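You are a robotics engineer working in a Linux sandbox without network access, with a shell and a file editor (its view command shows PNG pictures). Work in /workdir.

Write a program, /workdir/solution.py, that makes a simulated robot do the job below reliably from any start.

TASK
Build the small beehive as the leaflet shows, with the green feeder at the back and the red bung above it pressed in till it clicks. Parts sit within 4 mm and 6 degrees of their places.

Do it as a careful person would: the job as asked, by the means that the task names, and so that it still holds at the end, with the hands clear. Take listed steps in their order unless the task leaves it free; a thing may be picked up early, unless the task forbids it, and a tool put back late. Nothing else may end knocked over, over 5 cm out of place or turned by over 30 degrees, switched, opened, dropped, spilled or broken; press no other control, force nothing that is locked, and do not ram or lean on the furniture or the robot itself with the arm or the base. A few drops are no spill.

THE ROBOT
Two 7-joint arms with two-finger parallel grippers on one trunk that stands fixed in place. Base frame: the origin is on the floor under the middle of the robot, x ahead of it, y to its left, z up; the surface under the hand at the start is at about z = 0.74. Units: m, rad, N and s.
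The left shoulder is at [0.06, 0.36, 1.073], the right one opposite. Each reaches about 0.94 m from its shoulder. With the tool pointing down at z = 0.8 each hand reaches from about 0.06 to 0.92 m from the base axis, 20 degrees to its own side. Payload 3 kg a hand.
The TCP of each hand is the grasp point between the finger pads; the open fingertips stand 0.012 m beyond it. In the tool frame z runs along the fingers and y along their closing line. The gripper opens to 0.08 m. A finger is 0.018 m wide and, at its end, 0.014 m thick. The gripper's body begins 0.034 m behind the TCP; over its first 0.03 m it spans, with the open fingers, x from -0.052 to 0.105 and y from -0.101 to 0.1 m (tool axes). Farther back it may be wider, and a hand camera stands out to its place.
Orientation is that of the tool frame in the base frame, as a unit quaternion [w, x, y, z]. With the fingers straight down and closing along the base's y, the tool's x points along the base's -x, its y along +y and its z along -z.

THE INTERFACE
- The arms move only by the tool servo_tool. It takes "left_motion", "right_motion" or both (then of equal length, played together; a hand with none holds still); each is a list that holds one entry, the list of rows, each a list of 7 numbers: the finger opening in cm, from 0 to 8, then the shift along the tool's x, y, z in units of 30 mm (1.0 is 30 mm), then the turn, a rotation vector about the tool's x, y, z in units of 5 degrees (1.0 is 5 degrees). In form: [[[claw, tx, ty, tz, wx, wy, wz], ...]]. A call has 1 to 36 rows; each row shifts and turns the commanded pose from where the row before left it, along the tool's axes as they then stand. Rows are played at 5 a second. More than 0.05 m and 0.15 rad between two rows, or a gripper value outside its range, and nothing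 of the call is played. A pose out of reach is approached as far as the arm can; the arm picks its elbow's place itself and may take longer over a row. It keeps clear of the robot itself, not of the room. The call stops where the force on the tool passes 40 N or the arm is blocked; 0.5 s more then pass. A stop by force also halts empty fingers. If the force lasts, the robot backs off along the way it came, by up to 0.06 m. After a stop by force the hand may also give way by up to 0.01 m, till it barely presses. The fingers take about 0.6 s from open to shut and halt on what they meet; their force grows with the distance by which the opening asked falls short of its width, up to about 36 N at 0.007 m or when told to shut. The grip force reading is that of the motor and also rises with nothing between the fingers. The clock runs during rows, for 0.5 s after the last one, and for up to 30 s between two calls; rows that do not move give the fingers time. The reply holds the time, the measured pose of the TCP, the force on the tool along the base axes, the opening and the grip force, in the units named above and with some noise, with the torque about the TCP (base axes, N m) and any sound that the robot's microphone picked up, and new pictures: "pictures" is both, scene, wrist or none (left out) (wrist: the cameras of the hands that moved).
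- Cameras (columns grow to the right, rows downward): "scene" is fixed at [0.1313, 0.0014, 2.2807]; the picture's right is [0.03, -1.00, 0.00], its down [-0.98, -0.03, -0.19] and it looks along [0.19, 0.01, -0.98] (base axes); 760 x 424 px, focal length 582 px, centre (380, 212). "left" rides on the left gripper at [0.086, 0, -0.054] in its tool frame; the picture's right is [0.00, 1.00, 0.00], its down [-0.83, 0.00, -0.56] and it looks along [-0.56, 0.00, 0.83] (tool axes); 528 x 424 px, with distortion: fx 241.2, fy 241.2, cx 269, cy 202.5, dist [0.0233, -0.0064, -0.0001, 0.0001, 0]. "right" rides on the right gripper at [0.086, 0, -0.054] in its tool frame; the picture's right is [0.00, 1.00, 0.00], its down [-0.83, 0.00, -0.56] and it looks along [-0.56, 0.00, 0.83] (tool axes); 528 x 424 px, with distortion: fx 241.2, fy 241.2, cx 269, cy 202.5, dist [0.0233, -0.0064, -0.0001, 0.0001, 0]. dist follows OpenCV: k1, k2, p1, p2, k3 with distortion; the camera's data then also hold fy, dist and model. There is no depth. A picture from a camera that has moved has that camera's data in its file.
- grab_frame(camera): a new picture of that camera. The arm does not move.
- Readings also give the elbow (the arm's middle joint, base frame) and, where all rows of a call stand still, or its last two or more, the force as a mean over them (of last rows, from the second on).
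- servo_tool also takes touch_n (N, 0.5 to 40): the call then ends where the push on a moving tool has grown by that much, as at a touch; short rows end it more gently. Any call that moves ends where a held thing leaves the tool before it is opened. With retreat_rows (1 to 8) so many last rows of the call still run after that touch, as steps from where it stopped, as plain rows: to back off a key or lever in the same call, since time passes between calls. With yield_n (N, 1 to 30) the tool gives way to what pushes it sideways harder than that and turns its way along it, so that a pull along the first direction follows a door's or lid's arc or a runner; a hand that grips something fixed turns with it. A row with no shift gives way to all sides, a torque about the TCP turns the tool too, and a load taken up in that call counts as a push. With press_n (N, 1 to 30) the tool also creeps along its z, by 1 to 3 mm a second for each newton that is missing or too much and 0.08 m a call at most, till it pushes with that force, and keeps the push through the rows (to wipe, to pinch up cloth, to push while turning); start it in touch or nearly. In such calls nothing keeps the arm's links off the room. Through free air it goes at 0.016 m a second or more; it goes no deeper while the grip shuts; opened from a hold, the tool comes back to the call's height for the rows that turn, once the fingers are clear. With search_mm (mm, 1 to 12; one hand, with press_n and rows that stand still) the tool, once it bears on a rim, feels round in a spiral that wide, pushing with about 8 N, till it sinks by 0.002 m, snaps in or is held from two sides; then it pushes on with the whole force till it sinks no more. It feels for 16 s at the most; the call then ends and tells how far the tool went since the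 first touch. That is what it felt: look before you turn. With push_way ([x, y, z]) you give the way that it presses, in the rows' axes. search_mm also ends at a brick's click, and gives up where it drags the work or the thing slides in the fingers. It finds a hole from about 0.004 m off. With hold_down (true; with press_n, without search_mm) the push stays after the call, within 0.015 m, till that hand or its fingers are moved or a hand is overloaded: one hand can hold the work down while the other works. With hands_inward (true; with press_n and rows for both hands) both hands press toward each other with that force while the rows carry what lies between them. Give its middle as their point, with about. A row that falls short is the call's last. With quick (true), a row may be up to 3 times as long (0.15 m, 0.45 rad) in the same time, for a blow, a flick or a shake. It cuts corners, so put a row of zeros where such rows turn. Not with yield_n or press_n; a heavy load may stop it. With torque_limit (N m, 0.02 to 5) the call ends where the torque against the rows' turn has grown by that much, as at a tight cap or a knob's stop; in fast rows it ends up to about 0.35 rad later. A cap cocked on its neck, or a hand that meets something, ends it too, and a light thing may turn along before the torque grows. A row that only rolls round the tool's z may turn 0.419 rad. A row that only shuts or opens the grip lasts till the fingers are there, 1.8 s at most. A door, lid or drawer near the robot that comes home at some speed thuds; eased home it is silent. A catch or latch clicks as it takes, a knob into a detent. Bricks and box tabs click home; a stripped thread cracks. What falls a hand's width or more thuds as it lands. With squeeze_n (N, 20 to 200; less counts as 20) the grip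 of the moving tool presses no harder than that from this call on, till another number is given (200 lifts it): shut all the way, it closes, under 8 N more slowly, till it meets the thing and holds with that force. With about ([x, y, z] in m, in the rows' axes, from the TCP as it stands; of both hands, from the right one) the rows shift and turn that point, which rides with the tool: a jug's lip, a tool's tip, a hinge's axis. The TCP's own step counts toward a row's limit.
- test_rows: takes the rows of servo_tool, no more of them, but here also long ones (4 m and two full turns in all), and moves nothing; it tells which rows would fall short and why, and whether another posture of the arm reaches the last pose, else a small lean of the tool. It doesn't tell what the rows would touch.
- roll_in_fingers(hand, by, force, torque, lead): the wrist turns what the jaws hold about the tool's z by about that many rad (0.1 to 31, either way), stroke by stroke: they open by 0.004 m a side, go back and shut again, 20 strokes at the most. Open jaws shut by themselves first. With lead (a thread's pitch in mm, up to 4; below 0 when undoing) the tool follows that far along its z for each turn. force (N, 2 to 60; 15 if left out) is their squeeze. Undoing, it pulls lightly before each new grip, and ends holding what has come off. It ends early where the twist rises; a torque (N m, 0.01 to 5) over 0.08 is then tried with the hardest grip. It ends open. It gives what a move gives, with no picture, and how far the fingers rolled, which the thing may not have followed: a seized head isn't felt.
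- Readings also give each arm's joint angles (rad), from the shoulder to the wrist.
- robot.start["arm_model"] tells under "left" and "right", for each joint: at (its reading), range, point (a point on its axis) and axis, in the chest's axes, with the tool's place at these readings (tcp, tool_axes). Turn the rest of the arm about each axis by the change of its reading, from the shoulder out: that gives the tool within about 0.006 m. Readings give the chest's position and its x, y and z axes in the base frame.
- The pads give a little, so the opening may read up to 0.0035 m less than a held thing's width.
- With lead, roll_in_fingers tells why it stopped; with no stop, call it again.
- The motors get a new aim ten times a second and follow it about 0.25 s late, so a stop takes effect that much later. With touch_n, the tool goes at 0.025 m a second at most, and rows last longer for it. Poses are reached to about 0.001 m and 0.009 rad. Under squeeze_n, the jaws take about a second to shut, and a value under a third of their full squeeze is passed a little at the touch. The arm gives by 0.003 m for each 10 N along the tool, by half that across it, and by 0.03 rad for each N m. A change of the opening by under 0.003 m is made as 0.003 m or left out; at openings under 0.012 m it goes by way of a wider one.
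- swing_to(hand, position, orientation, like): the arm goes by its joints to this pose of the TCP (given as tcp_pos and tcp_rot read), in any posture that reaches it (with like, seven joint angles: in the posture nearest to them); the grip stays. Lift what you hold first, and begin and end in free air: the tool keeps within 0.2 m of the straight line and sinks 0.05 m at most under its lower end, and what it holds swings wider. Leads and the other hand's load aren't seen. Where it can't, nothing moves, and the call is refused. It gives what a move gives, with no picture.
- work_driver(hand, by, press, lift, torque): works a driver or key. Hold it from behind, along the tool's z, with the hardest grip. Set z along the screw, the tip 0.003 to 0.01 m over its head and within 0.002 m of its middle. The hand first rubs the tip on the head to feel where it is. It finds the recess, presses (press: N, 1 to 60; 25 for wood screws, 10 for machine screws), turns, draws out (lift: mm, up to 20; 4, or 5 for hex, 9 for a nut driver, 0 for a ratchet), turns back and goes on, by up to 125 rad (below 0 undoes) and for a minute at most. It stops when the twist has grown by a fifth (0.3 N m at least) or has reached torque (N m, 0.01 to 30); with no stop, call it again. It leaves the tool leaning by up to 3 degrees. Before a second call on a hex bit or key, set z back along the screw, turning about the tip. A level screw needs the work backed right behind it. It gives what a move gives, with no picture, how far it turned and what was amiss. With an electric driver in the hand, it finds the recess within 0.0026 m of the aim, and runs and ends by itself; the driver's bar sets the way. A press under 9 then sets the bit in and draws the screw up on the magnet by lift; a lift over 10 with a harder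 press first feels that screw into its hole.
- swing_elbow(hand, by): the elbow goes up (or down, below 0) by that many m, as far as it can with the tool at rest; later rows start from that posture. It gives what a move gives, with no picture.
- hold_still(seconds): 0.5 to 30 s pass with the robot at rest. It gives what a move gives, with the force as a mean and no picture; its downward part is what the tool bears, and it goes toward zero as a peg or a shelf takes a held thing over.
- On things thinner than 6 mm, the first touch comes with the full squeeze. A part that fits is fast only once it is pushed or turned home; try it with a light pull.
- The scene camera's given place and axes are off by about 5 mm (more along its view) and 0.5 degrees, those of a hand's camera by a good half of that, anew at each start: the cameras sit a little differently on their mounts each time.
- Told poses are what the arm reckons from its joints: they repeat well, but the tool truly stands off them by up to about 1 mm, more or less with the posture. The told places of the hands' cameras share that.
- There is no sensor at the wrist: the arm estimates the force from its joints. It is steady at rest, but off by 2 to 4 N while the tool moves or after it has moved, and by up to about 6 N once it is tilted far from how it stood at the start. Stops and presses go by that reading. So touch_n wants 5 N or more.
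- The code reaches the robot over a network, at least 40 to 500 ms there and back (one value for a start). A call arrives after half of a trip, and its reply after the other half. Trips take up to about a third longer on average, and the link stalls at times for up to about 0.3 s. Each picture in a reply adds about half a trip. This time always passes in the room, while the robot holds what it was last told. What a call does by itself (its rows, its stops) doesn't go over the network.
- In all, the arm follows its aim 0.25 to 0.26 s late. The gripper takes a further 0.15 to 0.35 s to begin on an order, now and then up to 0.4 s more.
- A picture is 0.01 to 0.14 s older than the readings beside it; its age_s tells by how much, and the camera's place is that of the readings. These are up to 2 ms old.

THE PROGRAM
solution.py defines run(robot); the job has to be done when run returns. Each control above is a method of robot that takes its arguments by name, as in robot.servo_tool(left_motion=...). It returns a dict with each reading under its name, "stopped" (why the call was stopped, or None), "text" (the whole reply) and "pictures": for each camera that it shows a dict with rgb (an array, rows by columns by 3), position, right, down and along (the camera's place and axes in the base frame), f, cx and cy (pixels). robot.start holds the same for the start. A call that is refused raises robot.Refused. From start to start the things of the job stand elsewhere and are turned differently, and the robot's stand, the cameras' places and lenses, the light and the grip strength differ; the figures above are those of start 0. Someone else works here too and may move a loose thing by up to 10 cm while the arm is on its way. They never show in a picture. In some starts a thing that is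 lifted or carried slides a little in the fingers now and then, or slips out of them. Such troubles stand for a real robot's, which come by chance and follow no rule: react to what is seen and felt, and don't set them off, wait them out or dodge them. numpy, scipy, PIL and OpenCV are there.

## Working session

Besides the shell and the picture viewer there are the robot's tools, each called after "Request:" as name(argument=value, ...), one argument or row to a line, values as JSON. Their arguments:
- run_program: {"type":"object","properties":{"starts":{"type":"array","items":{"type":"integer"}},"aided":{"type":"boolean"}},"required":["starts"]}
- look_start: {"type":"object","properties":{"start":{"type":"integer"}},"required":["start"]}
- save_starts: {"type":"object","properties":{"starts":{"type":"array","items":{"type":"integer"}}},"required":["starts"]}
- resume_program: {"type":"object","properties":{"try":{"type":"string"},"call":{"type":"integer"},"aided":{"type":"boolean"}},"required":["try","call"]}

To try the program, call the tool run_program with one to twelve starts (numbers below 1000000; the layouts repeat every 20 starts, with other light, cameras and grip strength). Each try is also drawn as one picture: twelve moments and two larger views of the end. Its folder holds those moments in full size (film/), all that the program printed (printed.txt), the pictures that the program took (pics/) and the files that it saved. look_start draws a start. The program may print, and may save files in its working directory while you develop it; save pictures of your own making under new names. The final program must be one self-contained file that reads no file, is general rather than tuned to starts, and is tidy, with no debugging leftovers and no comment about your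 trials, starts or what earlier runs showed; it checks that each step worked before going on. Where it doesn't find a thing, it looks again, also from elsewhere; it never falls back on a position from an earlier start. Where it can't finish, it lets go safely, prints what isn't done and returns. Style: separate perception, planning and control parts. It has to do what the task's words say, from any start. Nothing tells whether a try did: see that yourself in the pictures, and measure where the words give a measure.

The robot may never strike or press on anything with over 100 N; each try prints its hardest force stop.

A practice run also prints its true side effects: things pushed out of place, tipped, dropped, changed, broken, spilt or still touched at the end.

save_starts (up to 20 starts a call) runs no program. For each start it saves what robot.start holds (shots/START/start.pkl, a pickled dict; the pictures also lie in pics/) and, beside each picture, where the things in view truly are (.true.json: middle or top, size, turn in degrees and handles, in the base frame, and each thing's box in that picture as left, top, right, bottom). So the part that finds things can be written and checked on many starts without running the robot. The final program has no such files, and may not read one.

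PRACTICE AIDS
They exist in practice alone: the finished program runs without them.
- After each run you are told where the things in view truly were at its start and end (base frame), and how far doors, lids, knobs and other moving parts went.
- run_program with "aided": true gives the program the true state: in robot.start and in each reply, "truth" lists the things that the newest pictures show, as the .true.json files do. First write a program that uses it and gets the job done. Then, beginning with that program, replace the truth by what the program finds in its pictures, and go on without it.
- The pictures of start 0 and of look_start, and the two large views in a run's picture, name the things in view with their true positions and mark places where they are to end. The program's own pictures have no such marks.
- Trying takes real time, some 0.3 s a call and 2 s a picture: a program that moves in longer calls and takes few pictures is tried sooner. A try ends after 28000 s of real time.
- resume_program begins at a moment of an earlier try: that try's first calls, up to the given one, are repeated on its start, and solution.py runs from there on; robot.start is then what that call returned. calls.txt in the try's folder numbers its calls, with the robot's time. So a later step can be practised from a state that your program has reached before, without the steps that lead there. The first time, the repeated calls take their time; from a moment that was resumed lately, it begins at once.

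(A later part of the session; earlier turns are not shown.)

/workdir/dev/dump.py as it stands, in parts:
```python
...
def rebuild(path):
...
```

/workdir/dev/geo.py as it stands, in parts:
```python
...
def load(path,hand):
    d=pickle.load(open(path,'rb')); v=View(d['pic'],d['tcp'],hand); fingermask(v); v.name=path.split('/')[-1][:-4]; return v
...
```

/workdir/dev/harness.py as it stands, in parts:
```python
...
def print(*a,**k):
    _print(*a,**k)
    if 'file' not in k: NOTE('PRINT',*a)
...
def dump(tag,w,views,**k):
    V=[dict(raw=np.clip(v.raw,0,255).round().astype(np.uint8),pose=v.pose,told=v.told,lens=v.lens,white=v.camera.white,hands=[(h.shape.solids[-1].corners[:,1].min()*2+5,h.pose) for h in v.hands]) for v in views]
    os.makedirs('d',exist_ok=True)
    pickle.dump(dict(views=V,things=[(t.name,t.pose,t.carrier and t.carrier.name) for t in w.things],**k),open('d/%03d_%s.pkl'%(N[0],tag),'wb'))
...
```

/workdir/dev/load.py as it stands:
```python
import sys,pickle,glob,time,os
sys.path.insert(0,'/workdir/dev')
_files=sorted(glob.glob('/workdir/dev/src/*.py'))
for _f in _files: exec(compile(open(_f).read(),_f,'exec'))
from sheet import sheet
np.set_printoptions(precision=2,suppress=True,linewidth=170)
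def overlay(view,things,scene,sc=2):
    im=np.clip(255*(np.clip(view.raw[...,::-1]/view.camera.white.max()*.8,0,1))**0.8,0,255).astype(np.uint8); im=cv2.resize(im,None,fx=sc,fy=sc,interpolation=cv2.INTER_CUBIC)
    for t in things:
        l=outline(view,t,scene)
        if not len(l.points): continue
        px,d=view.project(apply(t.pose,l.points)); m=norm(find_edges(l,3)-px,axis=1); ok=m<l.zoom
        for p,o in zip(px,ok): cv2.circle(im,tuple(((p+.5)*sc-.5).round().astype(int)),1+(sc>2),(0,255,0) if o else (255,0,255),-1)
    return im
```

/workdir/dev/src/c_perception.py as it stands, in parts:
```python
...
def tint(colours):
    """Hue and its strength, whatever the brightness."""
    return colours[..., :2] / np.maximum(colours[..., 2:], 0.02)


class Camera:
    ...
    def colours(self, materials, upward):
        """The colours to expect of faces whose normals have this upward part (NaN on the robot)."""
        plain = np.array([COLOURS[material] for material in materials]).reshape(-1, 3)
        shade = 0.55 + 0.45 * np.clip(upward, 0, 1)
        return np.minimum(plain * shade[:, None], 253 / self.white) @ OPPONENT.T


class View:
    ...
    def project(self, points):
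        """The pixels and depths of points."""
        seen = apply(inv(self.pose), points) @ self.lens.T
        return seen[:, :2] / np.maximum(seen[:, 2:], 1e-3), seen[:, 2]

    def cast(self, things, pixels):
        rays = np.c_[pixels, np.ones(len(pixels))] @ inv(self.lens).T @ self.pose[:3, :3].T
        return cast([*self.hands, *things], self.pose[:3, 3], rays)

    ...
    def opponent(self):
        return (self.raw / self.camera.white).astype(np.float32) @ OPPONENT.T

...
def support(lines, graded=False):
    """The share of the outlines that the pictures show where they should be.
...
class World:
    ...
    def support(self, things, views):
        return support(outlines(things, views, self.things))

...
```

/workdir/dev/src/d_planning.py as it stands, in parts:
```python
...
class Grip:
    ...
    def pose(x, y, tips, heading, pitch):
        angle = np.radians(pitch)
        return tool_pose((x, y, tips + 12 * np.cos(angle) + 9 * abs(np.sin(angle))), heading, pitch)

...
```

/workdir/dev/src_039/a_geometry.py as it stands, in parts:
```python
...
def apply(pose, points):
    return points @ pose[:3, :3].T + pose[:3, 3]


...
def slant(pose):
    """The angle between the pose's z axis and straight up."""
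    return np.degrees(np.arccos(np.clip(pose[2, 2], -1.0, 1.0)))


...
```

```bash
cd /workdir/dev; cat dump.py; cat t_refind.py; python dump.py 3 ../runs/044_start307/d/009_fallen.pkl ../runs/044_start307/d/020_fallen.pkl ../runs/044_start307/d/028_fallen.pkl
```

```text
"""rebuild the world of a perception dump; usage: dump.py out cols scale files..."""
exec(open('/workdir/dev/load.py').read())
def rebuild(path):
    d=pickle.load(open(path,'rb')); w=World()
    groups,todo=kit(740.); allt=[t for g in groups for t in g]
    names=[t[0] for t in d['things']]
    pool=list(allt); w.things=[]
    for n,p,c in d['things']:
        t=next(t for t in pool if t.name==n); pool.remove(t); t.pose=p; w.things.append(t)
    for t,(n,p,c) in zip(w.things,d['things']): t.carrier=c and next(x for x in w.things if x.name==c)
    V=[]
    for v in d['views']:
        o=View.__new__(View); o.camera=Camera(); o.camera.white=v['white']; o.raw=v['raw'].astype(np.float32); o.pose=v['pose']; o.told=v['told']; o.lens=v['lens']; o.size=o.raw.shape[1::-1]; o._likeness={}
        o.hands=[Thing('hand',hand_shape(round(abs(a)-29*2 if 0 else handw(a))),p) for a,p in v['hands']]
        V.append(o)
    return w,V,w.things[d['i']],d
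def handw(a):  # a = 2*min y of last solid + 5
    return a
if __name__=='__main__':
    ims=[]
    for f in sys.argv[2:]:
        w,V,t,d=rebuild(f)
        for v in V:
            im=overlay(v,list({*w.group(t),t,*(w.group(t.receiver) if getattr(t,'receiver',None) and 'loc' not in f else [])}),w.things)
            px,_=v.project(t.middle[None]); c=np.clip(px[0]*2 if v is not V[0] or "held" not in f else np.array([528,300]),(320,260),(1056-320,848-260)).astype(int)
            im=im[c[1]-260:c[1]+260,c[0]-320:c[0]+320].copy(); cv2.putText(im,os.path.basename(f),(5,20),0,.6,(0,255,255),2); ims.append(im)
    n=int(sys.argv[1])
    while len(ims)%n: ims.append(ims[0]*0)
    cv2.imwrite('/workdir/v/a.png',np.vstack([np.hstack(ims[i:i+n]) for i in range(0,len(ims),n)]))
"""re-runs locate_fallen on all dumps of the given runs; prints where the result differs"""
import sys; _a=sys.argv[1:]; __name__='x'
exec(open('/workdir/dev/dump.py').read())
for run in _a:
  seen=[]
  for f in sorted(glob.glob(run+'/d/*_fallen.pkl')):
    w,V,t,d=rebuild(f); key=(t.name,*(t.middle//8))
    if key in seen or not d.get('args'): continue
    seen.append(key); st=sorted(glob.glob(run+'/d/*_state_*.pkl')); u=pickle.load(open(st[0],'rb'))['outline'] if st else None
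    w.usable=u if u is not None and u.dtype==bool else np.ones((276,164),bool)
    m,s=t.middle,w.support([t],V); t.pose=d['before'][d['i']]; r=w.locate_fallen(t,V,*d['args'])
    if norm(t.middle-m)>2 or (s>=.5)!=r: print(f[-30:],t.name,m,'%.2f'%s,'->',r,t.middle,round(slant(t.pose)),'%.2f'%w.support([t],V),flush=True)
  print(run[-11:],len(seen),end='; ')
```

View /workdir/v/a.png

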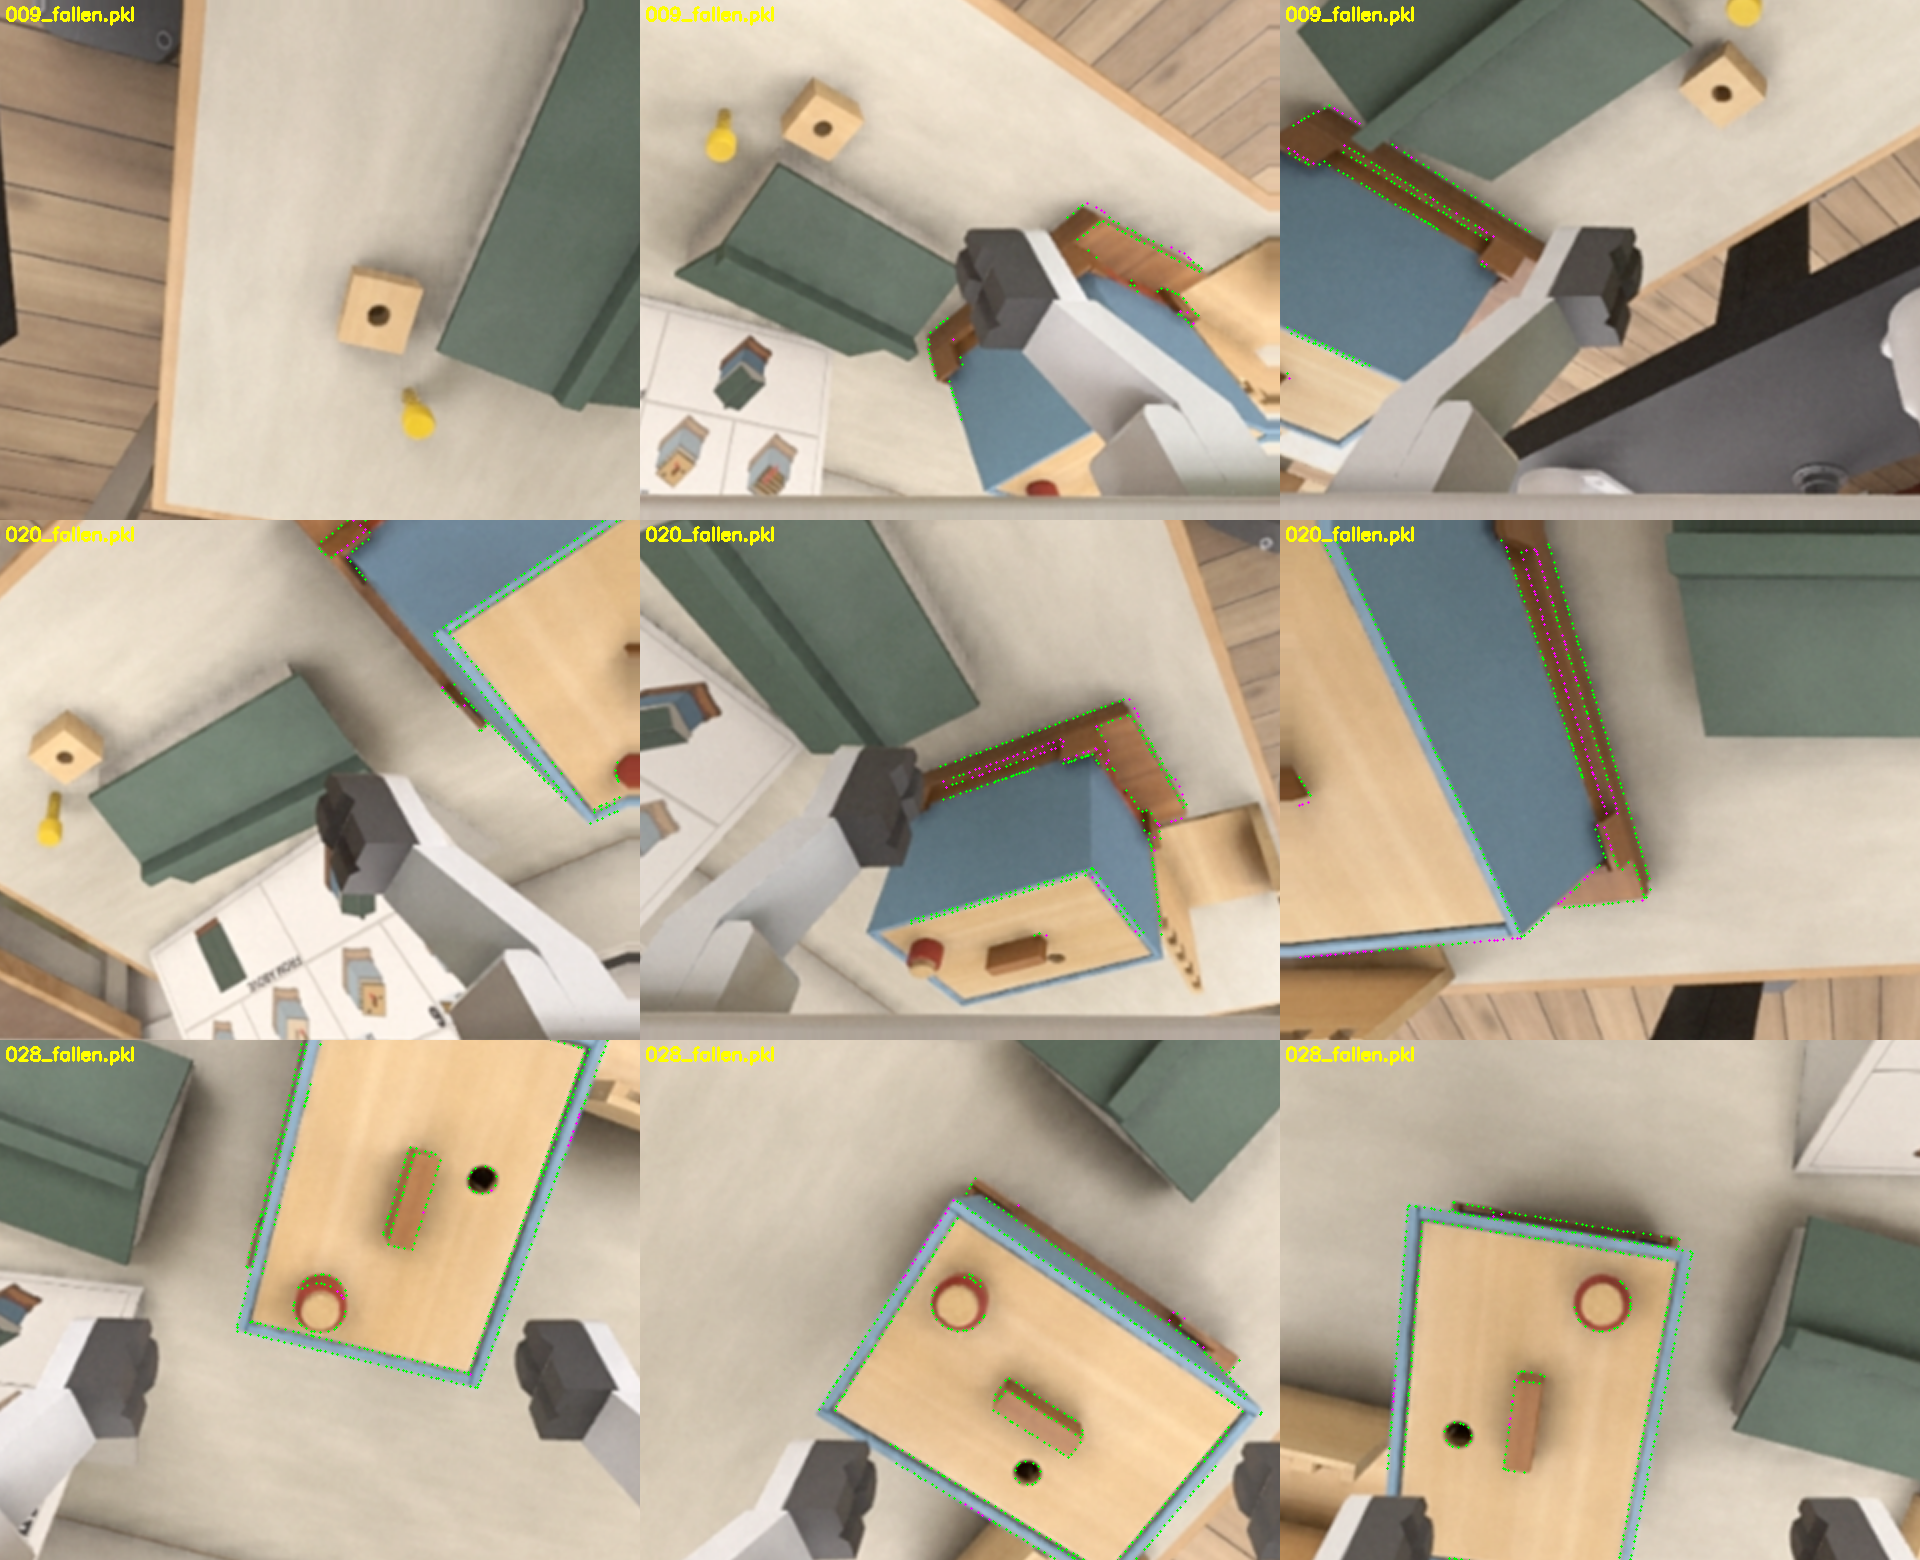

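```bash
cd /workdir/dev/src; sed -n 275,396p c_perception.py
```

```text
def outline(view, thing, scene):
    points, ways = thing.shape.edge_points
    pixels, depth = view.project(apply(thing.pose, points))
    along = view.project(apply(thing.pose, points + ways))[0] - pixels
    length = norm(along, axis=1)
    thinned = np.arange(len(points)) * 0.618 % 1 < length / 2
    keep = np.flatnonzero((depth > 20) & thinned & (length * depth > 0.25 * view.lens[0, 0])
                          & np.all((pixels > 9) & (pixels < np.subtract(view.size, 10)), axis=1))
    keep = keep[view.cast(scene, pixels[keep])[0] > depth[keep] - 0.7]
    across = along[keep, ::-1] * (-1, 1) / length[keep, None]
    beside = pixels[keep] + across * np.array([-1.6, -0.05, 0.05, 1.6])[:, None, None]
    far, material, upward = view.cast(scene, beside.reshape(-1, 2))
    colours = view.camera.colours(material, upward).reshape(4, -1, 3)
    far = np.minimum(far, 1e4)
    far, material, upward = (each.reshape(4, -1) for each in (far, material, upward))
    step, wide_step = colours[2] - colours[1], colours[3] - colours[0]
    contrast = norm(step, axis=1)
    relief = (abs(far[2] - far[1]) > 2) | (abs(upward[2] - upward[1]) > 0.2)
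    near = depth[keep] < 170
    use = np.where(near, (relief | (contrast > 0.09)) & np.isfinite(contrast)
                   & (material[0] == material[1]) & (material[2] == material[3]),
                   (contrast > 0.09) & (norm(wide_step - step, axis=1) < 0.4 * contrast))
    return Outline(view, thing, *(each[use] for each in (
        points[keep], np.abs(ways[keep]).argmax(axis=1), across, step,
        tint(colours[2]) - tint(colours[1]), near, np.clip(150 / depth[keep], 1, 3))))


def pad_outline(view):
    """The plain edges of the rubber pads on the camera's own hand, opened wide."""
    ends = np.array([[(8.8, 43, 9.1), (8.8, 47.8, 9.1)], [(-8.8, 43.5, -5.9), (-8.8, 47, -5.9)],
                     [(8.8, 49.3, 7), (8.8, 49.3, -4)]])
    ends = np.vstack([ends, ends * (1, -1, 1)])
    points = np.linspace(ends[:, 0], ends[:, 1], 6, axis=1).reshape(-1, 3)
    hand, count = view.hands[0], len(points)
    first, last = (view.project(apply(hand.pose, ends[:, end]))[0] for end in (0, 1))
    across = (last - first)[:, ::-1] * (-1, 1) / norm(last - first, axis=1, keepdims=True)
    return Outline(view, hand, points, np.zeros(count, int), np.repeat(across, 6, axis=0),
                   np.zeros((count, 3)), np.zeros((count, 2)), np.ones(count, bool), np.ones(count))


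def find_edges(line, reach):
    """For each point of the outline, the pixel of the matching edge within reach (or NaN).

    From afar an edge must show the expected step in colour. Close up, the hand's shadow
    decides which side is the brighter, so there only the tint must not step the wrong way.
    """
    pixels, _ = line.view.project(apply(line.thing.pose, line.points))
    offsets = np.arange(-reach - 1, reach + 1.1, 0.5)
    across = line.across * line.zoom[:, None]
    profile = 0.0
    for aside in (-1.2, 0, 1.2):
        at = (pixels + aside * across[:, ::-1] * (1, -1))[:, None]
        at = (at + across[:, None] * offsets[:, None]).astype(np.float32)
        profile = profile + cv2.remap(line.view.opponent, at, None, cv2.INTER_CUBIC,
                                      borderMode=cv2.BORDER_REPLICATE) / 3
    slope, near = profile[:, 2:] - profile[:, :-2], line.near[:, None]
    size = np.where(near, 0.15, norm(line.step, axis=1, keepdims=True))
    rise = np.where(near, norm(slope, axis=2), np.einsum("ijk,ik->ij", slope, line.step) / size)
    before, here, after = rise[:, :-2], rise[:, 1:-1], rise[:, 2:]
    tinted = np.einsum("ijk,ik->ij", tint(profile[:, 4:]) - tint(profile[:, :-4]), line.tint_step)
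    agreement = np.where(near, tinted >= 0.1 * np.sum(line.tint_step ** 2, axis=1)[:, None] - 1e-3,
                         here / (norm(slope[:, 1:-1], axis=2) + 1e-9))
    peak = (here >= before) & (here > after) & (here > 0.006 + 0.045 * size) & (agreement > 0.5)
    offsets = offsets[2:-2]
    merit = (peak * np.sqrt(np.clip(here / size, 0, 0.3)) * agreement ** 2
             * np.exp(-(offsets / reach) ** 2))
    chosen = np.arange(len(pixels)), merit.argmax(axis=1)
    bend = np.minimum(before[chosen] - 2 * here[chosen] + after[chosen], -1e-9)
    distance = offsets[chosen[1]] + 0.25 * (before[chosen] - after[chosen]) / bend
    return pixels + across * np.where(merit[chosen] > 0, distance, np.nan)[:, None]


class Freedom:
    """Things or views that may move together, about their frames, by about so much."""

    def __init__(self, movers, frames, leeway):
        self.frames = dict(zip(movers, frames))
        self.leeway = np.array(leeway, float)
        self.used = np.zeros(6)

    def move(self, step):
        self.used += step
        for mover, frame in self.frames.items():
            mover.pose = frame @ motion(step) @ inv(frame) @ mover.pose


def together(group, leeway, frame=None):
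    return Freedom(group, [group[0].pose if frame is None else frame] * len(group), leeway)


def each_alike(views, mm, degrees):
    return Freedom(views, [view.pose for view in views], [mm] * 3 + [degrees] * 3)


def edge_equations(line, edges, freedoms):
    """How far the outline lies off the edges found, and how that changes with the freedoms."""
    view, seen = line.view, ~np.isnan(edges[:, 0])
    points = apply(line.thing.pose, line.points[seen])
    across = line.across[seen] / line.zoom[seen, None]
    pixels, depth = view.project(points)
    gradient = np.c_[across, -np.sum(across * pixels, axis=1)] @ view.lens / depth[:, None]
    gradient = gradient @ view.pose[:3, :3].T
    slopes = np.zeros((len(points), len(freedoms), 6))
    for index, freedom in enumerate(freedoms):
        for mover, sign in ((line.thing, 1), (view, -1)):
            if mover in freedom.frames:
                frame = freedom.frames[mover]
                local = gradient @ frame[:3, :3]
                slopes[:, index] += sign * np.c_[
                    local, np.radians(np.cross(apply(inv(frame), points), local))]
    return np.sum(across * (pixels - edges[seen]), axis=1), slopes.reshape(-1, 6 * len(freedoms))


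def outlines(things, views, scene):
    lines = (outline(view, thing, scene) for view, thing in product(views, things))
    return [line for line in lines if len(line.points)]


def align(lines, freedoms, reach):
    """Uses the freedoms to lay the outlines on the edges within reach of them."""
```

```bash
cd /workdir/dev/src; cat a_geometry.py; cat ../load.py; cat ../harness.py | head -150
```

```text
"""Builds the small beehive of the leaflet with two arms and their hand cameras.

Lengths are in mm and angles in degrees. A pose is a 4 x 4 matrix, in the base frame unless
its name says otherwise. The file runs from the bottom layer up: geometry, the shapes of the
parts, perception, planning, control, and last the job itself.
"""
import re
from collections import namedtuple
from contextlib import contextmanager, suppress
from functools import cached_property, lru_cache
from itertools import islice, product
from operator import attrgetter

import cv2
import numpy as np
from numpy.linalg import inv, norm
from scipy.ndimage import binary_opening, distance_transform_edt, gaussian_filter, label
from scipy.spatial import KDTree
from scipy.spatial.transform import Rotation


# ==========================================================================================
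# Geometry
# ==========================================================================================

def shift(x=0.0, y=0.0, z=0.0):
    pose = np.eye(4)
    pose[:3, 3] = x, y, z
    return pose


def turn(x=0.0, y=0.0, z=0.0):
    """The pose that turns by this rotation vector."""
    pose = np.eye(4)
    pose[:3, :3] = cv2.Rodrigues(np.radians([x, y, z]))[0]
    return pose


def motion(six):
    """The pose with this shift and rotation vector."""
    return shift(*six[:3]) @ turn(*six[3:])


def offset(first, second):
    """Shift and rotation vector from one pose to another, in the axes of the first."""
    step = inv(first) @ second
    return np.r_[step[:3, 3], Rotation.from_matrix(step[:3, :3]).as_rotvec(degrees=True)]


def apply(pose, points):
    return points @ pose[:3, :3].T + pose[:3, 3]


def raised(pose, height):
    return shift(z=height) @ pose


def wrap(angle):
    return (angle + 180.0) % 360.0 - 180.0


def bearing(vector):
    return np.degrees(np.arctan2(vector[1], vector[0]))


def slant(pose):
    """The angle between the pose's z axis and straight up."""
    return np.degrees(np.arccos(np.clip(pose[2, 2], -1.0, 1.0)))


class Solid:
    """A convex body of one material between two polygons with equally many corners."""

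    def __init__(self, first, second, material):
        self.material = material
        self.corners = np.vstack([first, second]).astype(float)
        count = len(first)
        ring = np.arange(count)
        following = np.roll(ring, -1)
        faces = [ring, ring + count, *np.c_[ring, following, following + count, ring + count]]
        self.faces = [self.corners[face] for face in faces]
        self.planes = np.array([self._plane(face) for face in self.faces])
        ends = np.r_[ring, ring + count, ring], np.r_[following, following + count, ring + count]
        self.edges = np.stack([self.corners[ends[0]], self.corners[ends[1]]], axis=1)

    def _plane(self, polygon):
        middle = polygon.mean(axis=0)
        normal = np.cross(polygon - middle, np.roll(polygon, -1, axis=0) - middle).sum(axis=0)
        normal *= np.sign(normal @ (middle - self.corners.mean(axis=0))) / norm(normal)
        return np.r_[normal, normal @ middle]

    def contains(self, points):
        return np.all(points @ self.planes[:, :3].T < self.planes[:, 3], axis=1)

    def meet(self, origin, rays):
        """How far along each ray it enters the solid (inf if never), and through which face."""
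        rate = self.planes[:, :3] @ rays.T
        rate[rate == 0] = 1e-12
        reach = (self.planes[:, 3] - self.planes[:, :3] @ origin)[:, None] / rate
        entries = np.where(rate < 0, reach, -np.inf)
        entry, leave = entries.max(axis=0), np.where(rate > 0, reach, np.inf).min(axis=0)
        return np.where((0 < entry) & (entry < leave), entry, np.inf), entries.argmax(axis=0)


def prism(polygon, axis, low, high, material):
    """A polygon drawn out along one axis (0, 1 or 2)."""
    return Solid(*(np.insert(np.array(polygon, float), axis, at, axis=1) for at in (low, high)),
                 material)


def box(x0, x1, y0, y1, z0, z1, material):
    return prism([(x0, y0), (x1, y0), (x1, y1), (x0, y1)], 2, z0, z1, material)


def cone(lower_radius, upper_radius, z0, z1, material, x=0.0, y=0.0):
    angles = np.linspace(0, 2 * np.pi, 28, endpoint=False)
    rims = ([(x + radius * np.cos(a), y + radius * np.sin(a), z) for a in angles]
            for radius, z in ((lower_radius, z0), (upper_radius, z1)))
    return Solid(*rims, material)


class Shape:
    """A rigid thing as convex solids. Turned by `period` about its z, it is the same again."""

    def __init__(self, solids, period=180):
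        self.solids, self.period = solids, period
        self.corners = np.vstack([solid.corners for solid in solids])
        self.low, self.high = self.corners.min(axis=0), self.corners.max(axis=0)
        self.middle = (self.low + self.high) / 2
        self.radius = norm(self.corners - self.middle, axis=1).max()

    @cached_property
    def edge_points(self):
        """Points about 1.5 mm apart on all edges, and the direction of the edge at each."""
        points, ways = [], []
        for start, end in np.vstack([solid.edges for solid in self.solids]):
            length = norm(end - start)
            count = max(1, int(length / 1.5))
            points.append(start + np.outer((np.arange(count) + 0.5) / count, end - start))
            ways.append(np.tile((end - start) / length, (count, 1)))
        return np.vstack(points), np.vstack(ways)

    @cached_property
    def skin(self):
        """Points strewn evenly over the outer faces, with their normals and materials."""
        chance, share = np.random.default_rng(0), min(6, self.radius / 10) ** 2
        found = []
        for solid in self.solids:
            for face, plane in zip(solid.faces, solid.planes):
                for second, third in zip(face[1:], face[2:]):
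                    area = norm(np.cross(second - face[0], third - face[0])) / 2
                    mixes = chance.dirichlet((1, 1, 1), int(area / share + chance.random()))
                    found += [(point, plane[:3], solid.material)
                              for point in mixes @ [face[0], second, third]]
        points, normals, materials = map(np.array, zip(*found))
        covered = np.any([solid.contains(points + normals / 100) for solid in self.solids], axis=0)
        order = chance.permutation(np.flatnonzero(~covered))
        return points[order], normals[order], materials[order]

    @cached_property
    def cloud(self):
        """Points on the edges and faces, for keeping the hand clear of them."""
        points, normals, _ = self.skin
        return np.vstack([self.edge_points[0][::2], points[normals[:, 2] > -0.5]])

    def symmetries(self):
        return [turn(z=angle) for angle in range(0, 360, self.period or 15)]


class Thing:
    """A shape, where it is believed to be, and the thing that it sits in (if any)."""

    def __init__(self, name, shape, pose=None, carrier=None):
        self.name, self.shape, self.pose, self.carrier = name, shape, pose, carrier

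    @property
    def middle(self):
        return apply(self.pose, self.shape.middle)

    @property
    def heights(self):
        return apply(self.pose, self.shape.corners)[:, 2]

    def intrudes(self, other):
        """Whether a good share of this thing lies well inside the other."""
        points, normals, _ = self.shape.skin
        inner = apply(inv(other.pose) @ self.pose, (points - 2.5 * normals)[:300])
        return np.any([solid.contains(inner) for solid in other.shape.solids], axis=0).mean() > 0.08


def cast(things, origin, rays):
    """Depth, material and upward part of the surface normal where rays first meet a thing."""
    depth, upward = np.full(len(rays), np.inf), np.ones(len(rays))
    material = np.full(len(rays), "table", dtype=object)
    units = rays / norm(rays, axis=1, keepdims=True)
    for thing in things:
        near = np.flatnonzero(
            norm(np.cross(units, thing.middle - origin), axis=1) < thing.shape.radius)
        if not near.size:
            continue
        own_origin, own_rays = apply(inv(thing.pose), origin), rays[near] @ thing.pose[:3, :3]
        for solid in thing.shape.solids:
            distance, face = solid.meet(own_origin, own_rays)
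            first = distance < depth[near] - 1e-6
            hit = near[first]
            depth[hit], material[hit] = distance[first], solid.material
            upward[hit] = solid.planes[face[first], :3] @ thing.pose[2, :3]
    return depth, material, upward


def from_above(things, xs, ys):
    """Height (-inf where there is nothing) and material of the things at these places."""
    far = 1e6
    rays = np.c_[xs - xs.mean(), ys - ys.mean(), np.full(len(xs), -far)] / far
    depth, material, _ = cast(things, np.array([xs.mean(), ys.mean(), far]), rays)
    return far - depth, material


def distance_to_segment(point, start, end):
    """As seen from above."""
    way, to_point = (end - start)[:2], (point - start)[:2]
    return norm(to_point - way * np.clip(to_point @ way / max(way @ way, 1e-9), 0, 1))
import sys,pickle,glob,time,os
sys.path.insert(0,'/workdir/dev')
_files=sorted(glob.glob('/workdir/dev/src/*.py'))
for _f in _files: exec(compile(open(_f).read(),_f,'exec'))
from sheet import sheet
np.set_printoptions(precision=2,suppress=True,linewidth=170)
def overlay(view,things,scene,sc=2):
    im=np.clip(255*(np.clip(view.raw[...,::-1]/view.camera.white.max()*.8,0,1))**0.8,0,255).astype(np.uint8); im=cv2.resize(im,None,fx=sc,fy=sc,interpolation=cv2.INTER_CUBIC)
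    for t in things:
        l=outline(view,t,scene)
        if not len(l.points): continue
        px,d=view.project(apply(t.pose,l.points)); m=norm(find_edges(l,3)-px,axis=1); ok=m<l.zoom
        for p,o in zip(px,ok): cv2.circle(im,tuple(((p+.5)*sc-.5).round().astype(int)),1+(sc>2),(0,255,0) if o else (255,0,255),-1)
    return im
"""dev wrapper: logs calls, truth and perception results to log.txt; pickles perception inputs"""
import sys,pickle,glob,time,copy,traceback,os
for _f in sorted(glob.glob('/workdir/dev/src/*.py')): exec(compile(open(_f).read(),_f,'exec'))
np.set_printoptions(precision=1,suppress=True,linewidth=200)
LOG=None; N=[0,0.0]; TR={}; B=[None]
def NOTE(*a): print('%3d %4.0f'%tuple(N),*[round(x,2) if isinstance(x,float) else x for x in a],file=LOG,flush=True)
_print=print
def print(*a,**k):
    _print(*a,**k)
    if 'file' not in k: NOTE('PRINT',*a)
FAULT={}
exec(open('/workdir/dev/faults.py').read())
class Proxy:
    def __init__(s,r): s.r=r; s.start=r.start; s.Refused=r.Refused; s.hist=[]
    def __getattr__(s,n):
        def f(**k):
            r=(n=='servo_tool' and fault(s,k)) or getattr(s.r,n)(**k); N[0]+=1; N[1]=r.get('time',N[1])
            if n=='servo_tool' and (r['stopped'] and 'as much as was asked' not in r['stopped'] or 'heard' in r['text']):
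                h='left' if 'left_motion' in k else 'right'
                NOTE('  stop',h,str(r['stopped']).split(';')[0][:150].replace('the force on the tool changed by as much as was asked','TOUCH'),r[h+'_tcp_pos'],r[h+'_contact_force'],re.findall('heard: .*',r['text']))
            if 'out of reach' in r.get('text',''): NOTE('  short',re.findall('.*out of reach.*',r['text']))
            if n=='swing_to': NOTE('  swing',r[k['hand']+'_joint angles'],r['stopped'])
            s.hist.append((N[0],n,{a:b for a,b in r.items() if a not in('pictures','text')},[(a.side,a.held.name) for a in B[0].arms.values() if a.held] if B[0] else []))
            return r
        return f
def wrapm(cls,name,after):
    f=getattr(cls,name)
    def g(self,*a,**k):
        t=time.process_time(); r=f(self,*a,**k); after(self,r,time.process_time()-t,*a,**k); return r
    setattr(cls,name,g)
def dump(tag,w,views,**k):
    V=[dict(raw=np.clip(v.raw,0,255).round().astype(np.uint8),pose=v.pose,told=v.told,lens=v.lens,white=v.camera.white,hands=[(h.shape.solids[-1].corners[:,1].min()*2+5,h.pose) for h in v.hands]) for v in views]
    os.makedirs('d',exist_ok=True)
    pickle.dump(dict(views=V,things=[(t.name,t.pose,t.carrier and t.carrier.name) for t in w.things],**k),open('d/%03d_%s.pkl'%(N[0],tag),'wb'))
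def a_loc(w,r,t,thing,views,radius,**k):
    if len(views)>6: return
    NOTE('locate',thing.name,r,w.support(w.group(thing),views),thing.middle,round(bearing(thing.pose[:2,0]),1),'%.1fs'%t); dump('loc',w,views,i=w.things.index(thing))
wrapm(World,'locate',a_loc)
def wrapd(cls,name,tag,what):
    f=getattr(cls,name)
    def g(w,part,*a,**k):
        t=time.process_time(); before=[x.pose for x in w.things]; p0=part.pose; views=a[1] if tag=='held' else a[0]; r=f(w,part,*a,**k)
        NOTE(tag,part.name,r,*what(w,part,p0,*a),'%.1fs'%(time.process_time()-t)); dump(tag,w,views,i=w.things.index(part),before=before,tool=a[0] if tag=='held' else None,args=a[1:] if tag=='fallen' else None); return r
    setattr(cls,name,g)
wrapd(World,'measure_grip','held',lambda w,p,p0,tool,v,*a:[offset(np.eye(4),inv(tool)@p.pose@inv(p0)@tool)])
wrapd(World,'measure_hive','hive',lambda w,p,p0,v:[offset(p0,p.pose),w.group(p)[-1].name,w.group(p)[-1].middle])
def _miss(p):
    return min((offset(p.home@s,p.pose) for s in p.shape.symmetries()),key=lambda o:abs(o[5]))
wrapd(World,'measure_landed','landed',lambda w,p,p0,*a:[_miss(p)])
wrapd(World,'locate_fallen','fallen',lambda w,p,p0,*a:[p.middle,round(slant(p.pose))])
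wrapm(World,'discover',lambda w,r,t,g,v:NOTE('discover',[x.name for x in r],w.table,[offset(np.eye(4),a.camera.mount) for a in B[0].arms.values()],'%.0fs'%t,'usable',int(w.usable.sum())))
wrapm(Planner,'grasp',lambda p,r,t,part:NOTE('plan',part.name,r and (r.side,round(float(r.cost),1),r.grip.pose[:3,3],round(180-slant(r.grip.pose))),'%.1fs'%t))
for _n in ('room_for','way_out'): wrapm(Planner,_n,lambda p,r,t,part,n=_n:NOTE(n,part.name,r and (r.part.name,r.grasp.side,r.grasp.grip.width,r.grasp.grip.pose[:3,3],round(180-slant(r.part.pose@r.grasp.grip.pose)),r.part.pose[:3,:3]@r.step[:3],r.step[3:]),'%.1fs'%t))
_init=Builder.__init__
def init(s,r): _init(s,r); B[0]=s
Builder.__init__=init
_run=run
def run(robot):
    global LOG
    LOG=open('log.txt','w'); p=Proxy(robot); t=time.time()
    try: _run(p)
    except BaseException: NOTE(traceback.format_exc()); raise
    finally: NOTE('END real %.0f'%(time.time()-t)); pickle.dump(p.hist,open('hist.pkl','wb'))
# ---- state snapshots and resuming from them
def snapshot(b,tag,part):
    w=b.world; os.makedirs('d',exist_ok=True); allt=[t for g in b.groups for t in g]; ix=lambda t:None if t is None else allt.index(t)
    pickle.dump(dict(part=ix(part),present=[ix(t) for t in w.things],table=w.table,outline=w.usable,shift=b.stand_shift,model=b.robot.start['arm_model'],
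      things=[(t.pose,ix(t.carrier),getattr(t,'seated',0),[(p,ix(c)) for p,c in getattr(t,'rests',[])]) for t in allt],
      arms={s:(a.camera.mount,a.camera.white,a.aim,a.opening,a.reading) for s,a in b.arms.items()}),open('d/%03d_state_%s.pkl'%(N[0],tag),'wb'))
def restore(b,path):
    d=pickle.load(open(path,'rb')); w=b.world; allt=[t for g in b.groups for t in g]; at=lambda i:None if i is None else allt[i]
    for t,(p,c,s,r) in zip(allt,d['things']): t.pose,t.carrier,t.seated,t.rests=p,at(c),s,[(p,at(c)) for p,c in r]
    w.things=[allt[i] for i in d['present']]; w.table,w.usable,b.stand_shift=d['table'],d['outline'],d['shift']
    for s,a in b.arms.items(): a.camera.mount,a.camera.white,a.aim,a.opening,a.reading=d['arms'][s]
    return at(d['part'])
def _snapwrap(name):
    f=getattr(Builder,name)
    def g(b,part,*a,**k):
        if not any(x.held for x in b.arms.values()): snapshot(b,name,part)
        return f(b,part,*a,**k)
    setattr(Builder,name,g)
for _n in ('install','find','press'): _snapwrap(_n)
if os.path.exists('/workdir/dev/resume.py'): exec(compile(open('/workdir/dev/resume.py').read(),'resume.py','exec'))
```

```bash
cd /workdir/dev; cat > t_colour.py <<'E'
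import sys; _a=sys.argv[1:]; __name__='x'
exec(open('/workdir/dev/dump.py').read())
def colour_match(thing, views, scene):
    points, normals, materials = (each[:500] for each in thing.shape.skin)
    points, normals = apply(thing.pose, points), normals @ thing.pose[:3, :3].T
    matching, visible = 0.0, 1e-9
    for view in views:
        pixels, depth = view.project(points)
        area = np.sum(normals * (view.pose[:3, 3] - points), axis=1) / depth ** 3
        keep = (area > 0) & (depth > 20) & np.all((pixels > 0) & (pixels < view.size), axis=1)
        keep[keep] = view.cast(scene, pixels[keep])[0] > depth[keep] - 0.7
        columns, rows = pixels[keep].astype(int).T
        wanted = tint(view.camera.colours(materials[keep], normals[keep, 2]))
        misfit = norm(tint(view.opponent[rows, columns]) - wanted, axis=1)
        matching += area[keep] @ (misfit < K*(0.1 + norm(wanted, axis=1) / 4))
        visible += area[keep].sum()
    return matching / visible
out=[]
for run in _a:
  for f in sorted(glob.glob(run+'/d/*_landed.pkl')):
    w,V,t,d=rebuild(f); r=[]
    for K in (1,1.5,2): r.append(colour_match(t,V,w.things))
    out.append((t.name,f[-38:],w.support([t],V),*r,slant(t.pose),*t.middle))
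pickle.dump(out,open('col2.pkl','wb'))
for n in sorted({o[0] for o in out}):
    a=[o for o in out if o[0]==n]; v=np.array([o[2:6] for o in a]); print(n,len(a),np.percentile(v,[0,5,50],axis=0).T.round(2).tolist())
    for o in sorted(a,key=lambda o:o[4])[:7 if n=='bung' else 3]: print('    ',o[1],np.round(o[2:],2))
E
python t_colour.py ../runs/03[0-9]* ../runs/04* 2>&1 | tail -60
```

```text
body 28 [[0.73, 0.77, 0.81], [0.45, 0.48, 0.55], [0.59, 0.61, 0.65], [0.8, 0.8, 0.86]]
     ../runs/042_start307/d/094_landed.pkl [  0.78   0.49   0.59   0.87   0.14 553.55  -0.7  841.11]
     ../runs/034_start202/d/090_landed.pkl [  0.8    0.48   0.61   0.82   0.17 619.5  148.9  841.01]
     ../runs/035_start215/d/084_landed.pkl [  0.85   0.56   0.61   0.8    5.91 614.05  46.84 850.84]
bung 112 [[0.26, 0.33, 0.88], [0.0, 0.03, 0.29], [0.0, 0.07, 0.75], [0.07, 0.15, 0.96]]
     ../runs/035_start207/d/521_landed.pkl [   0.3     0.      0.      0.07  136.64  708.29 -447.28  892.22]
     ../runs/035_start207/d/422_landed.pkl [   0.4     0.      0.01    0.09   88.78  730.06 -452.36  867.76]
     ../runs/035_start207/d/581_landed.pkl [   0.46    0.02    0.04    0.08   60.69  768.22 -268.44  939.73]
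     ../runs/035_start207/d/488_landed.pkl [   0.39    0.      0.04    0.19   24.24  718.78 -331.45  927.98]
     ../runs/035_start207/d/383_landed.pkl [   0.35    0.      0.05    0.08   55.85  771.81 -265.46  935.76]
     ../runs/035_start207/d/482_landed.pkl [   0.34    0.      0.06    0.08   59.82  771.35 -264.17  934.04]
     ../runs/035_start207/d/323_landed.pkl [   0.29    0.05    0.07    0.1   155.33  735.92 -263.22  944.38]
comb frame 183 [[0.06, 0.56, 0.8], [0.0, 0.45, 0.85], [0.0, 0.61, 0.92], [0.0, 0.82, 0.95]]
     ../runs/031_start16/d/362_landed.pkl [  0.76   0.     0.     0.     0.13 680.82  17.76 782.17]
     ../runs/031_start16/d/398_landed.pkl [  0.78   0.06   0.12   0.12   1.7  679.92  17.34 774.05]
     ../runs/034_start204/d/201_landed.pkl [  0.06   0.06   0.12   0.36   4.06 384.95 132.88 964.51]
crown board 26 [[0.85, 0.86, 0.91], [0.83, 0.89, 0.96], [0.88, 0.96, 0.98], [0.97, 0.98, 0.99]]
     ../runs/042_start307/d/286_landed.pkl [  0.92   0.83   0.88   0.99   0.23 554.14  -0.12 900.19]
     ../runs/042_start312/d/273_landed.pkl [  0.91   0.94   0.96   0.98   0.27 677.34 111.25 900.89]
     ../runs/034_start210/d/254_landed.pkl [  0.88   0.93   0.97   0.99   0.09 552.98 185.92 900.85]
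entrance block 43 [[0.53, 0.64, 0.78], [0.8, 0.83, 0.97], [0.88, 0.92, 0.99], [0.94, 0.96, 1.0]]
     ../runs/034_start203/d/051_landed.pkl [  0.93   0.8    0.88   0.94   0.05 532.3  447.58 747.34]
     ../runs/039_start220/d/058_landed.pkl [  0.95   0.82   0.89   0.96   1.12 567.7  563.81 748.1 ]
     ../runs/035_start214/d/082_landed.pkl [  0.7    0.85   0.91   0.98  38.45 477.59 231.01 793.05]
feeder 76 [[0.62, 0.65, 0.72], [0.45, 0.51, 0.75], [0.6, 0.67, 0.83], [0.73, 0.76, 0.9]]
     ../runs/034_start201/d/113_landed.pkl [  0.94   0.45   0.6    0.78   0.51 617.8  128.79 844.09]
     ../runs/042_start312/d/117_landed.pkl [  0.91   0.52   0.62   0.73   0.14 610.42 110.37 844.62]
     ../runs/034_start205/d/115_landed.pkl [  0.92   0.54   0.64   0.74   0.79 685.89 159.64 843.53]
queen cage 30 [[0.66, 0.68, 0.79], [0.68, 0.71, 0.88], [0.86, 0.88, 0.98], [0.95, 0.95, 1.0]]
     ../runs/035_start214/d/629_landed.pkl [   0.81    0.72    0.86    0.95    0.1   553.91 -188.45  766.58]
     ../runs/035_start217/d/411_landed.pkl [  0.89   0.7    0.88   0.96  79.27 495.45 -25.94 751.11]
     ../runs/035_start217/d/432_landed.pkl [  0.83   0.78   0.89   0.95  79.67 496.63 -25.38 750.35]
roof 21 [[0.76, 0.82, 0.9], [0.97, 0.97, 0.98], [0.99, 0.99, 1.0], [1.0, 1.0, 1.0]]
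     ../runs/035_start214/d/686_landed.pkl [  0.83   0.98   0.99   1.     0.05 559.75 187.74 923.26]
     ../runs/034_start211/d/347_landed.pkl [  0.76   0.98   0.99   1.     0.23 492.09  96.57 924.51]
     ../runs/034_start201/d/350_landed.pkl [  0.96   0.97   0.99   1.     0.12 688.85 127.15 923.97]
```

```bash
cd /workdir/dev; cat > t_colour2.py <<'E'
import sys; _a=sys.argv[1:]; __name__='x'
exec(open('/workdir/dev/dump.py').read())
for run in _a:
  for f in sorted(glob.glob(run+'/d/*_landed.pkl')+glob.glob(run+'/d/*_loc.pkl')):
    d=pickle.load(open(f,'rb'))
    if d['things'][d['i']][0]!='bung': continue
    w,V,t,d=rebuild(f)
    if w.support([t],V)<.75: continue
    points, normals, materials = t.shape.skin
    points, normals = apply(t.pose, points), normals @ t.pose[:3, :3].T
    acc={}
    for view in V:
        pixels, depth = view.project(points)
        cosv = np.sum(normals * (view.pose[:3, 3] - points), axis=1)/norm(view.pose[:3, 3] - points,axis=1)
        keep = (cosv > 0.3) & (depth > 20) & np.all((pixels > 0) & (pixels < view.size), axis=1)
        keep[keep] = view.cast(w.things, pixels[keep])[0] > depth[keep] - 0.7
        c,r=pixels[keep].round().astype(int).T
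        for m,u,x in zip(materials[keep],normals[keep,2],view.raw[r,c]/view.camera.white): acc.setdefault((m,'up' if u>.7 else 'side'),[]).append(x)
    print(f[8:],round(slant(t.pose)),*[f"{k[0][:4]}-{k[1]} {np.median(v,axis=0)} {np.median(tint(np.array(v)@OPPONENT.T),axis=0)}" for k,v in sorted(acc.items()) if len(v)>25])
for m in ('crimson','cork','pine','red','brown'): print(m,tint(np.array(COLOURS[m])@OPPONENT.T))
E
python t_colour2.py ../runs/039* ../runs/04[234]* 2>&1 | cut -c1-230 | tail -60
```

```text
039_start220/d/291_loc.pkl 0 crim-side [0.58 0.3  0.27] [ 1.44 -0.07] crim-up [0.91 0.5  0.53] [1.25 0.07]
039_start220/d/313_landed.pkl 0 crim-side [0.65 0.28 0.22] [ 1.8  -0.23] crim-up [0.89 0.36 0.35] [ 1.92 -0.01]
039_start220/d/329_landed.pkl 0 crim-side [0.58 0.27 0.21] [ 1.81 -0.25] crim-up [0.85 0.34 0.33] [ 1.92 -0.03]
039_start221/d/259_loc.pkl 0 crim-side [0.5  0.25 0.24] [ 1.44 -0.04] crim-up [0.78 0.37 0.4 ] [1.56 0.05]
039_start221/d/283_landed.pkl 1 crim-side [0.57 0.24 0.19] [ 1.91 -0.22] crim-up [0.75 0.32 0.3 ] [ 1.83 -0.01]
039_start221/d/302_landed.pkl 0 crim-side [0.58 0.29 0.22] [ 1.87 -0.25] crim-up [0.85 0.34 0.33] [ 1.91 -0.03]
039_start224/d/292_loc.pkl 0 crim-up [0.96 0.39 0.39] [ 1.95 -0.  ]
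039_start224/d/315_landed.pkl 1 crim-side [0.5  0.22 0.16] [ 1.94 -0.25] crim-up [0.72 0.33 0.33] [ 1.92 -0.  ]
039_start224/d/333_landed.pkl 1 crim-side [0.6  0.29 0.23] [ 1.75 -0.24] crim-up [0.82 0.34 0.33] [ 1.87 -0.02]
039_start236/d/250_loc.pkl 0 crim-side [0.7  0.36 0.34] [ 1.44 -0.05] crim-up [0.87 0.33 0.32] [ 2.11 -0.03]
039_start236/d/271_landed.pkl 1 crim-side [0.6  0.27 0.21] [ 1.95 -0.22] crim-up [0.8  0.34 0.34] [ 1.85 -0.01]
039_start236/d/291_landed.pkl 0 crim-side [0.57 0.25 0.19] [ 1.84 -0.29] crim-up [0.76 0.32 0.3 ] [ 1.96 -0.04]
039_start237/d/274_loc.pkl 0 crim-side [0.61 0.32 0.31] [ 1.38 -0.05] crim-up [0.84 0.31 0.31] [ 2.12 -0.01]
039_start237/d/297_landed.pkl 2 crim-side [0.58 0.26 0.2 ] [ 1.89 -0.25] crim-up [0.84 0.37 0.38] [1.73 0.02]
039_start237/d/315_landed.pkl 1 crim-side [0.6  0.29 0.22] [ 1.82 -0.24] crim-up [0.86 0.4  0.37] [ 1.56 -0.01]
042_start307/d/289_loc.pkl 0 crim-side [0.74 0.4  0.38] [ 1.37 -0.06] crim-up [0.95 0.36 0.35] [ 2.08 -0.03]
042_start307/d/310_landed.pkl 0 crim-side [0.58 0.27 0.2 ] [ 1.79 -0.25] crim-up [0.81 0.34 0.33] [ 1.95 -0.02]
042_start307/d/327_landed.pkl 0 crim-side [0.55 0.25 0.19] [ 1.85 -0.26] crim-up [0.75 0.3  0.29] [ 1.98 -0.05]
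042_start312/d/276_loc.pkl 0 crim-side [0.59 0.31 0.3 ] [ 1.37 -0.05] crim-up [0.79 0.28 0.27] [ 2.23 -0.04]
042_start312/d/300_landed.pkl 0 crim-side [0.55 0.24 0.18] [ 1.84 -0.27] crim-up [0.83 0.38 0.39] [1.67 0.01]
042_start312/d/318_landed.pkl 0 crim-side [0.63 0.29 0.22] [ 1.76 -0.28] crim-up [0.91 0.38 0.36] [ 1.82 -0.03]
043_start307/d/008_landed.pkl 179 cork-side [0.86 0.65 0.49] [ 0.63 -0.31] cork-up [1.19 1.02 0.82] [ 0.29 -0.31] crim-side [0.59 0.31 0.29] [ 1.3  -0.07] crim-up [0.84 0.5  0.45] [ 1.  -0.1]
043_start307/d/011_loc.pkl 179 cork-side [0.75 0.56 0.41] [ 0.6  -0.37] cork-up [1.01 0.87 0.65] [ 0.33 -0.36] crim-side [0.64 0.31 0.29] [ 1.54 -0.06] crim-up [0.71 0.3  0.26] [ 1.74 -0.09]
043_start307/d/052_landed.pkl 0 crim-side [0.51 0.2  0.15] [ 2.   -0.27] crim-up [0.82 0.35 0.35] [ 1.83 -0.01]
043_start307/d/072_landed.pkl 0 crim-side [0.6  0.26 0.21] [ 1.79 -0.27] crim-up [0.83 0.35 0.34] [ 1.92 -0.03]
Traceback (most recent call last):
  File "/workdir/dev/t_colour2.py", line 18, in <module>
    for m,u,x in zip(materials[keep],normals[keep,2],view.raw[r,c]/view.camera.white): acc.setdefault((m,'up' if u>.7 else 'side'),[]).append(x)
                                                     ~~~~~~~~^^^^^
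IndexError: index 528 is out of bounds for axis 1 with size 528
```

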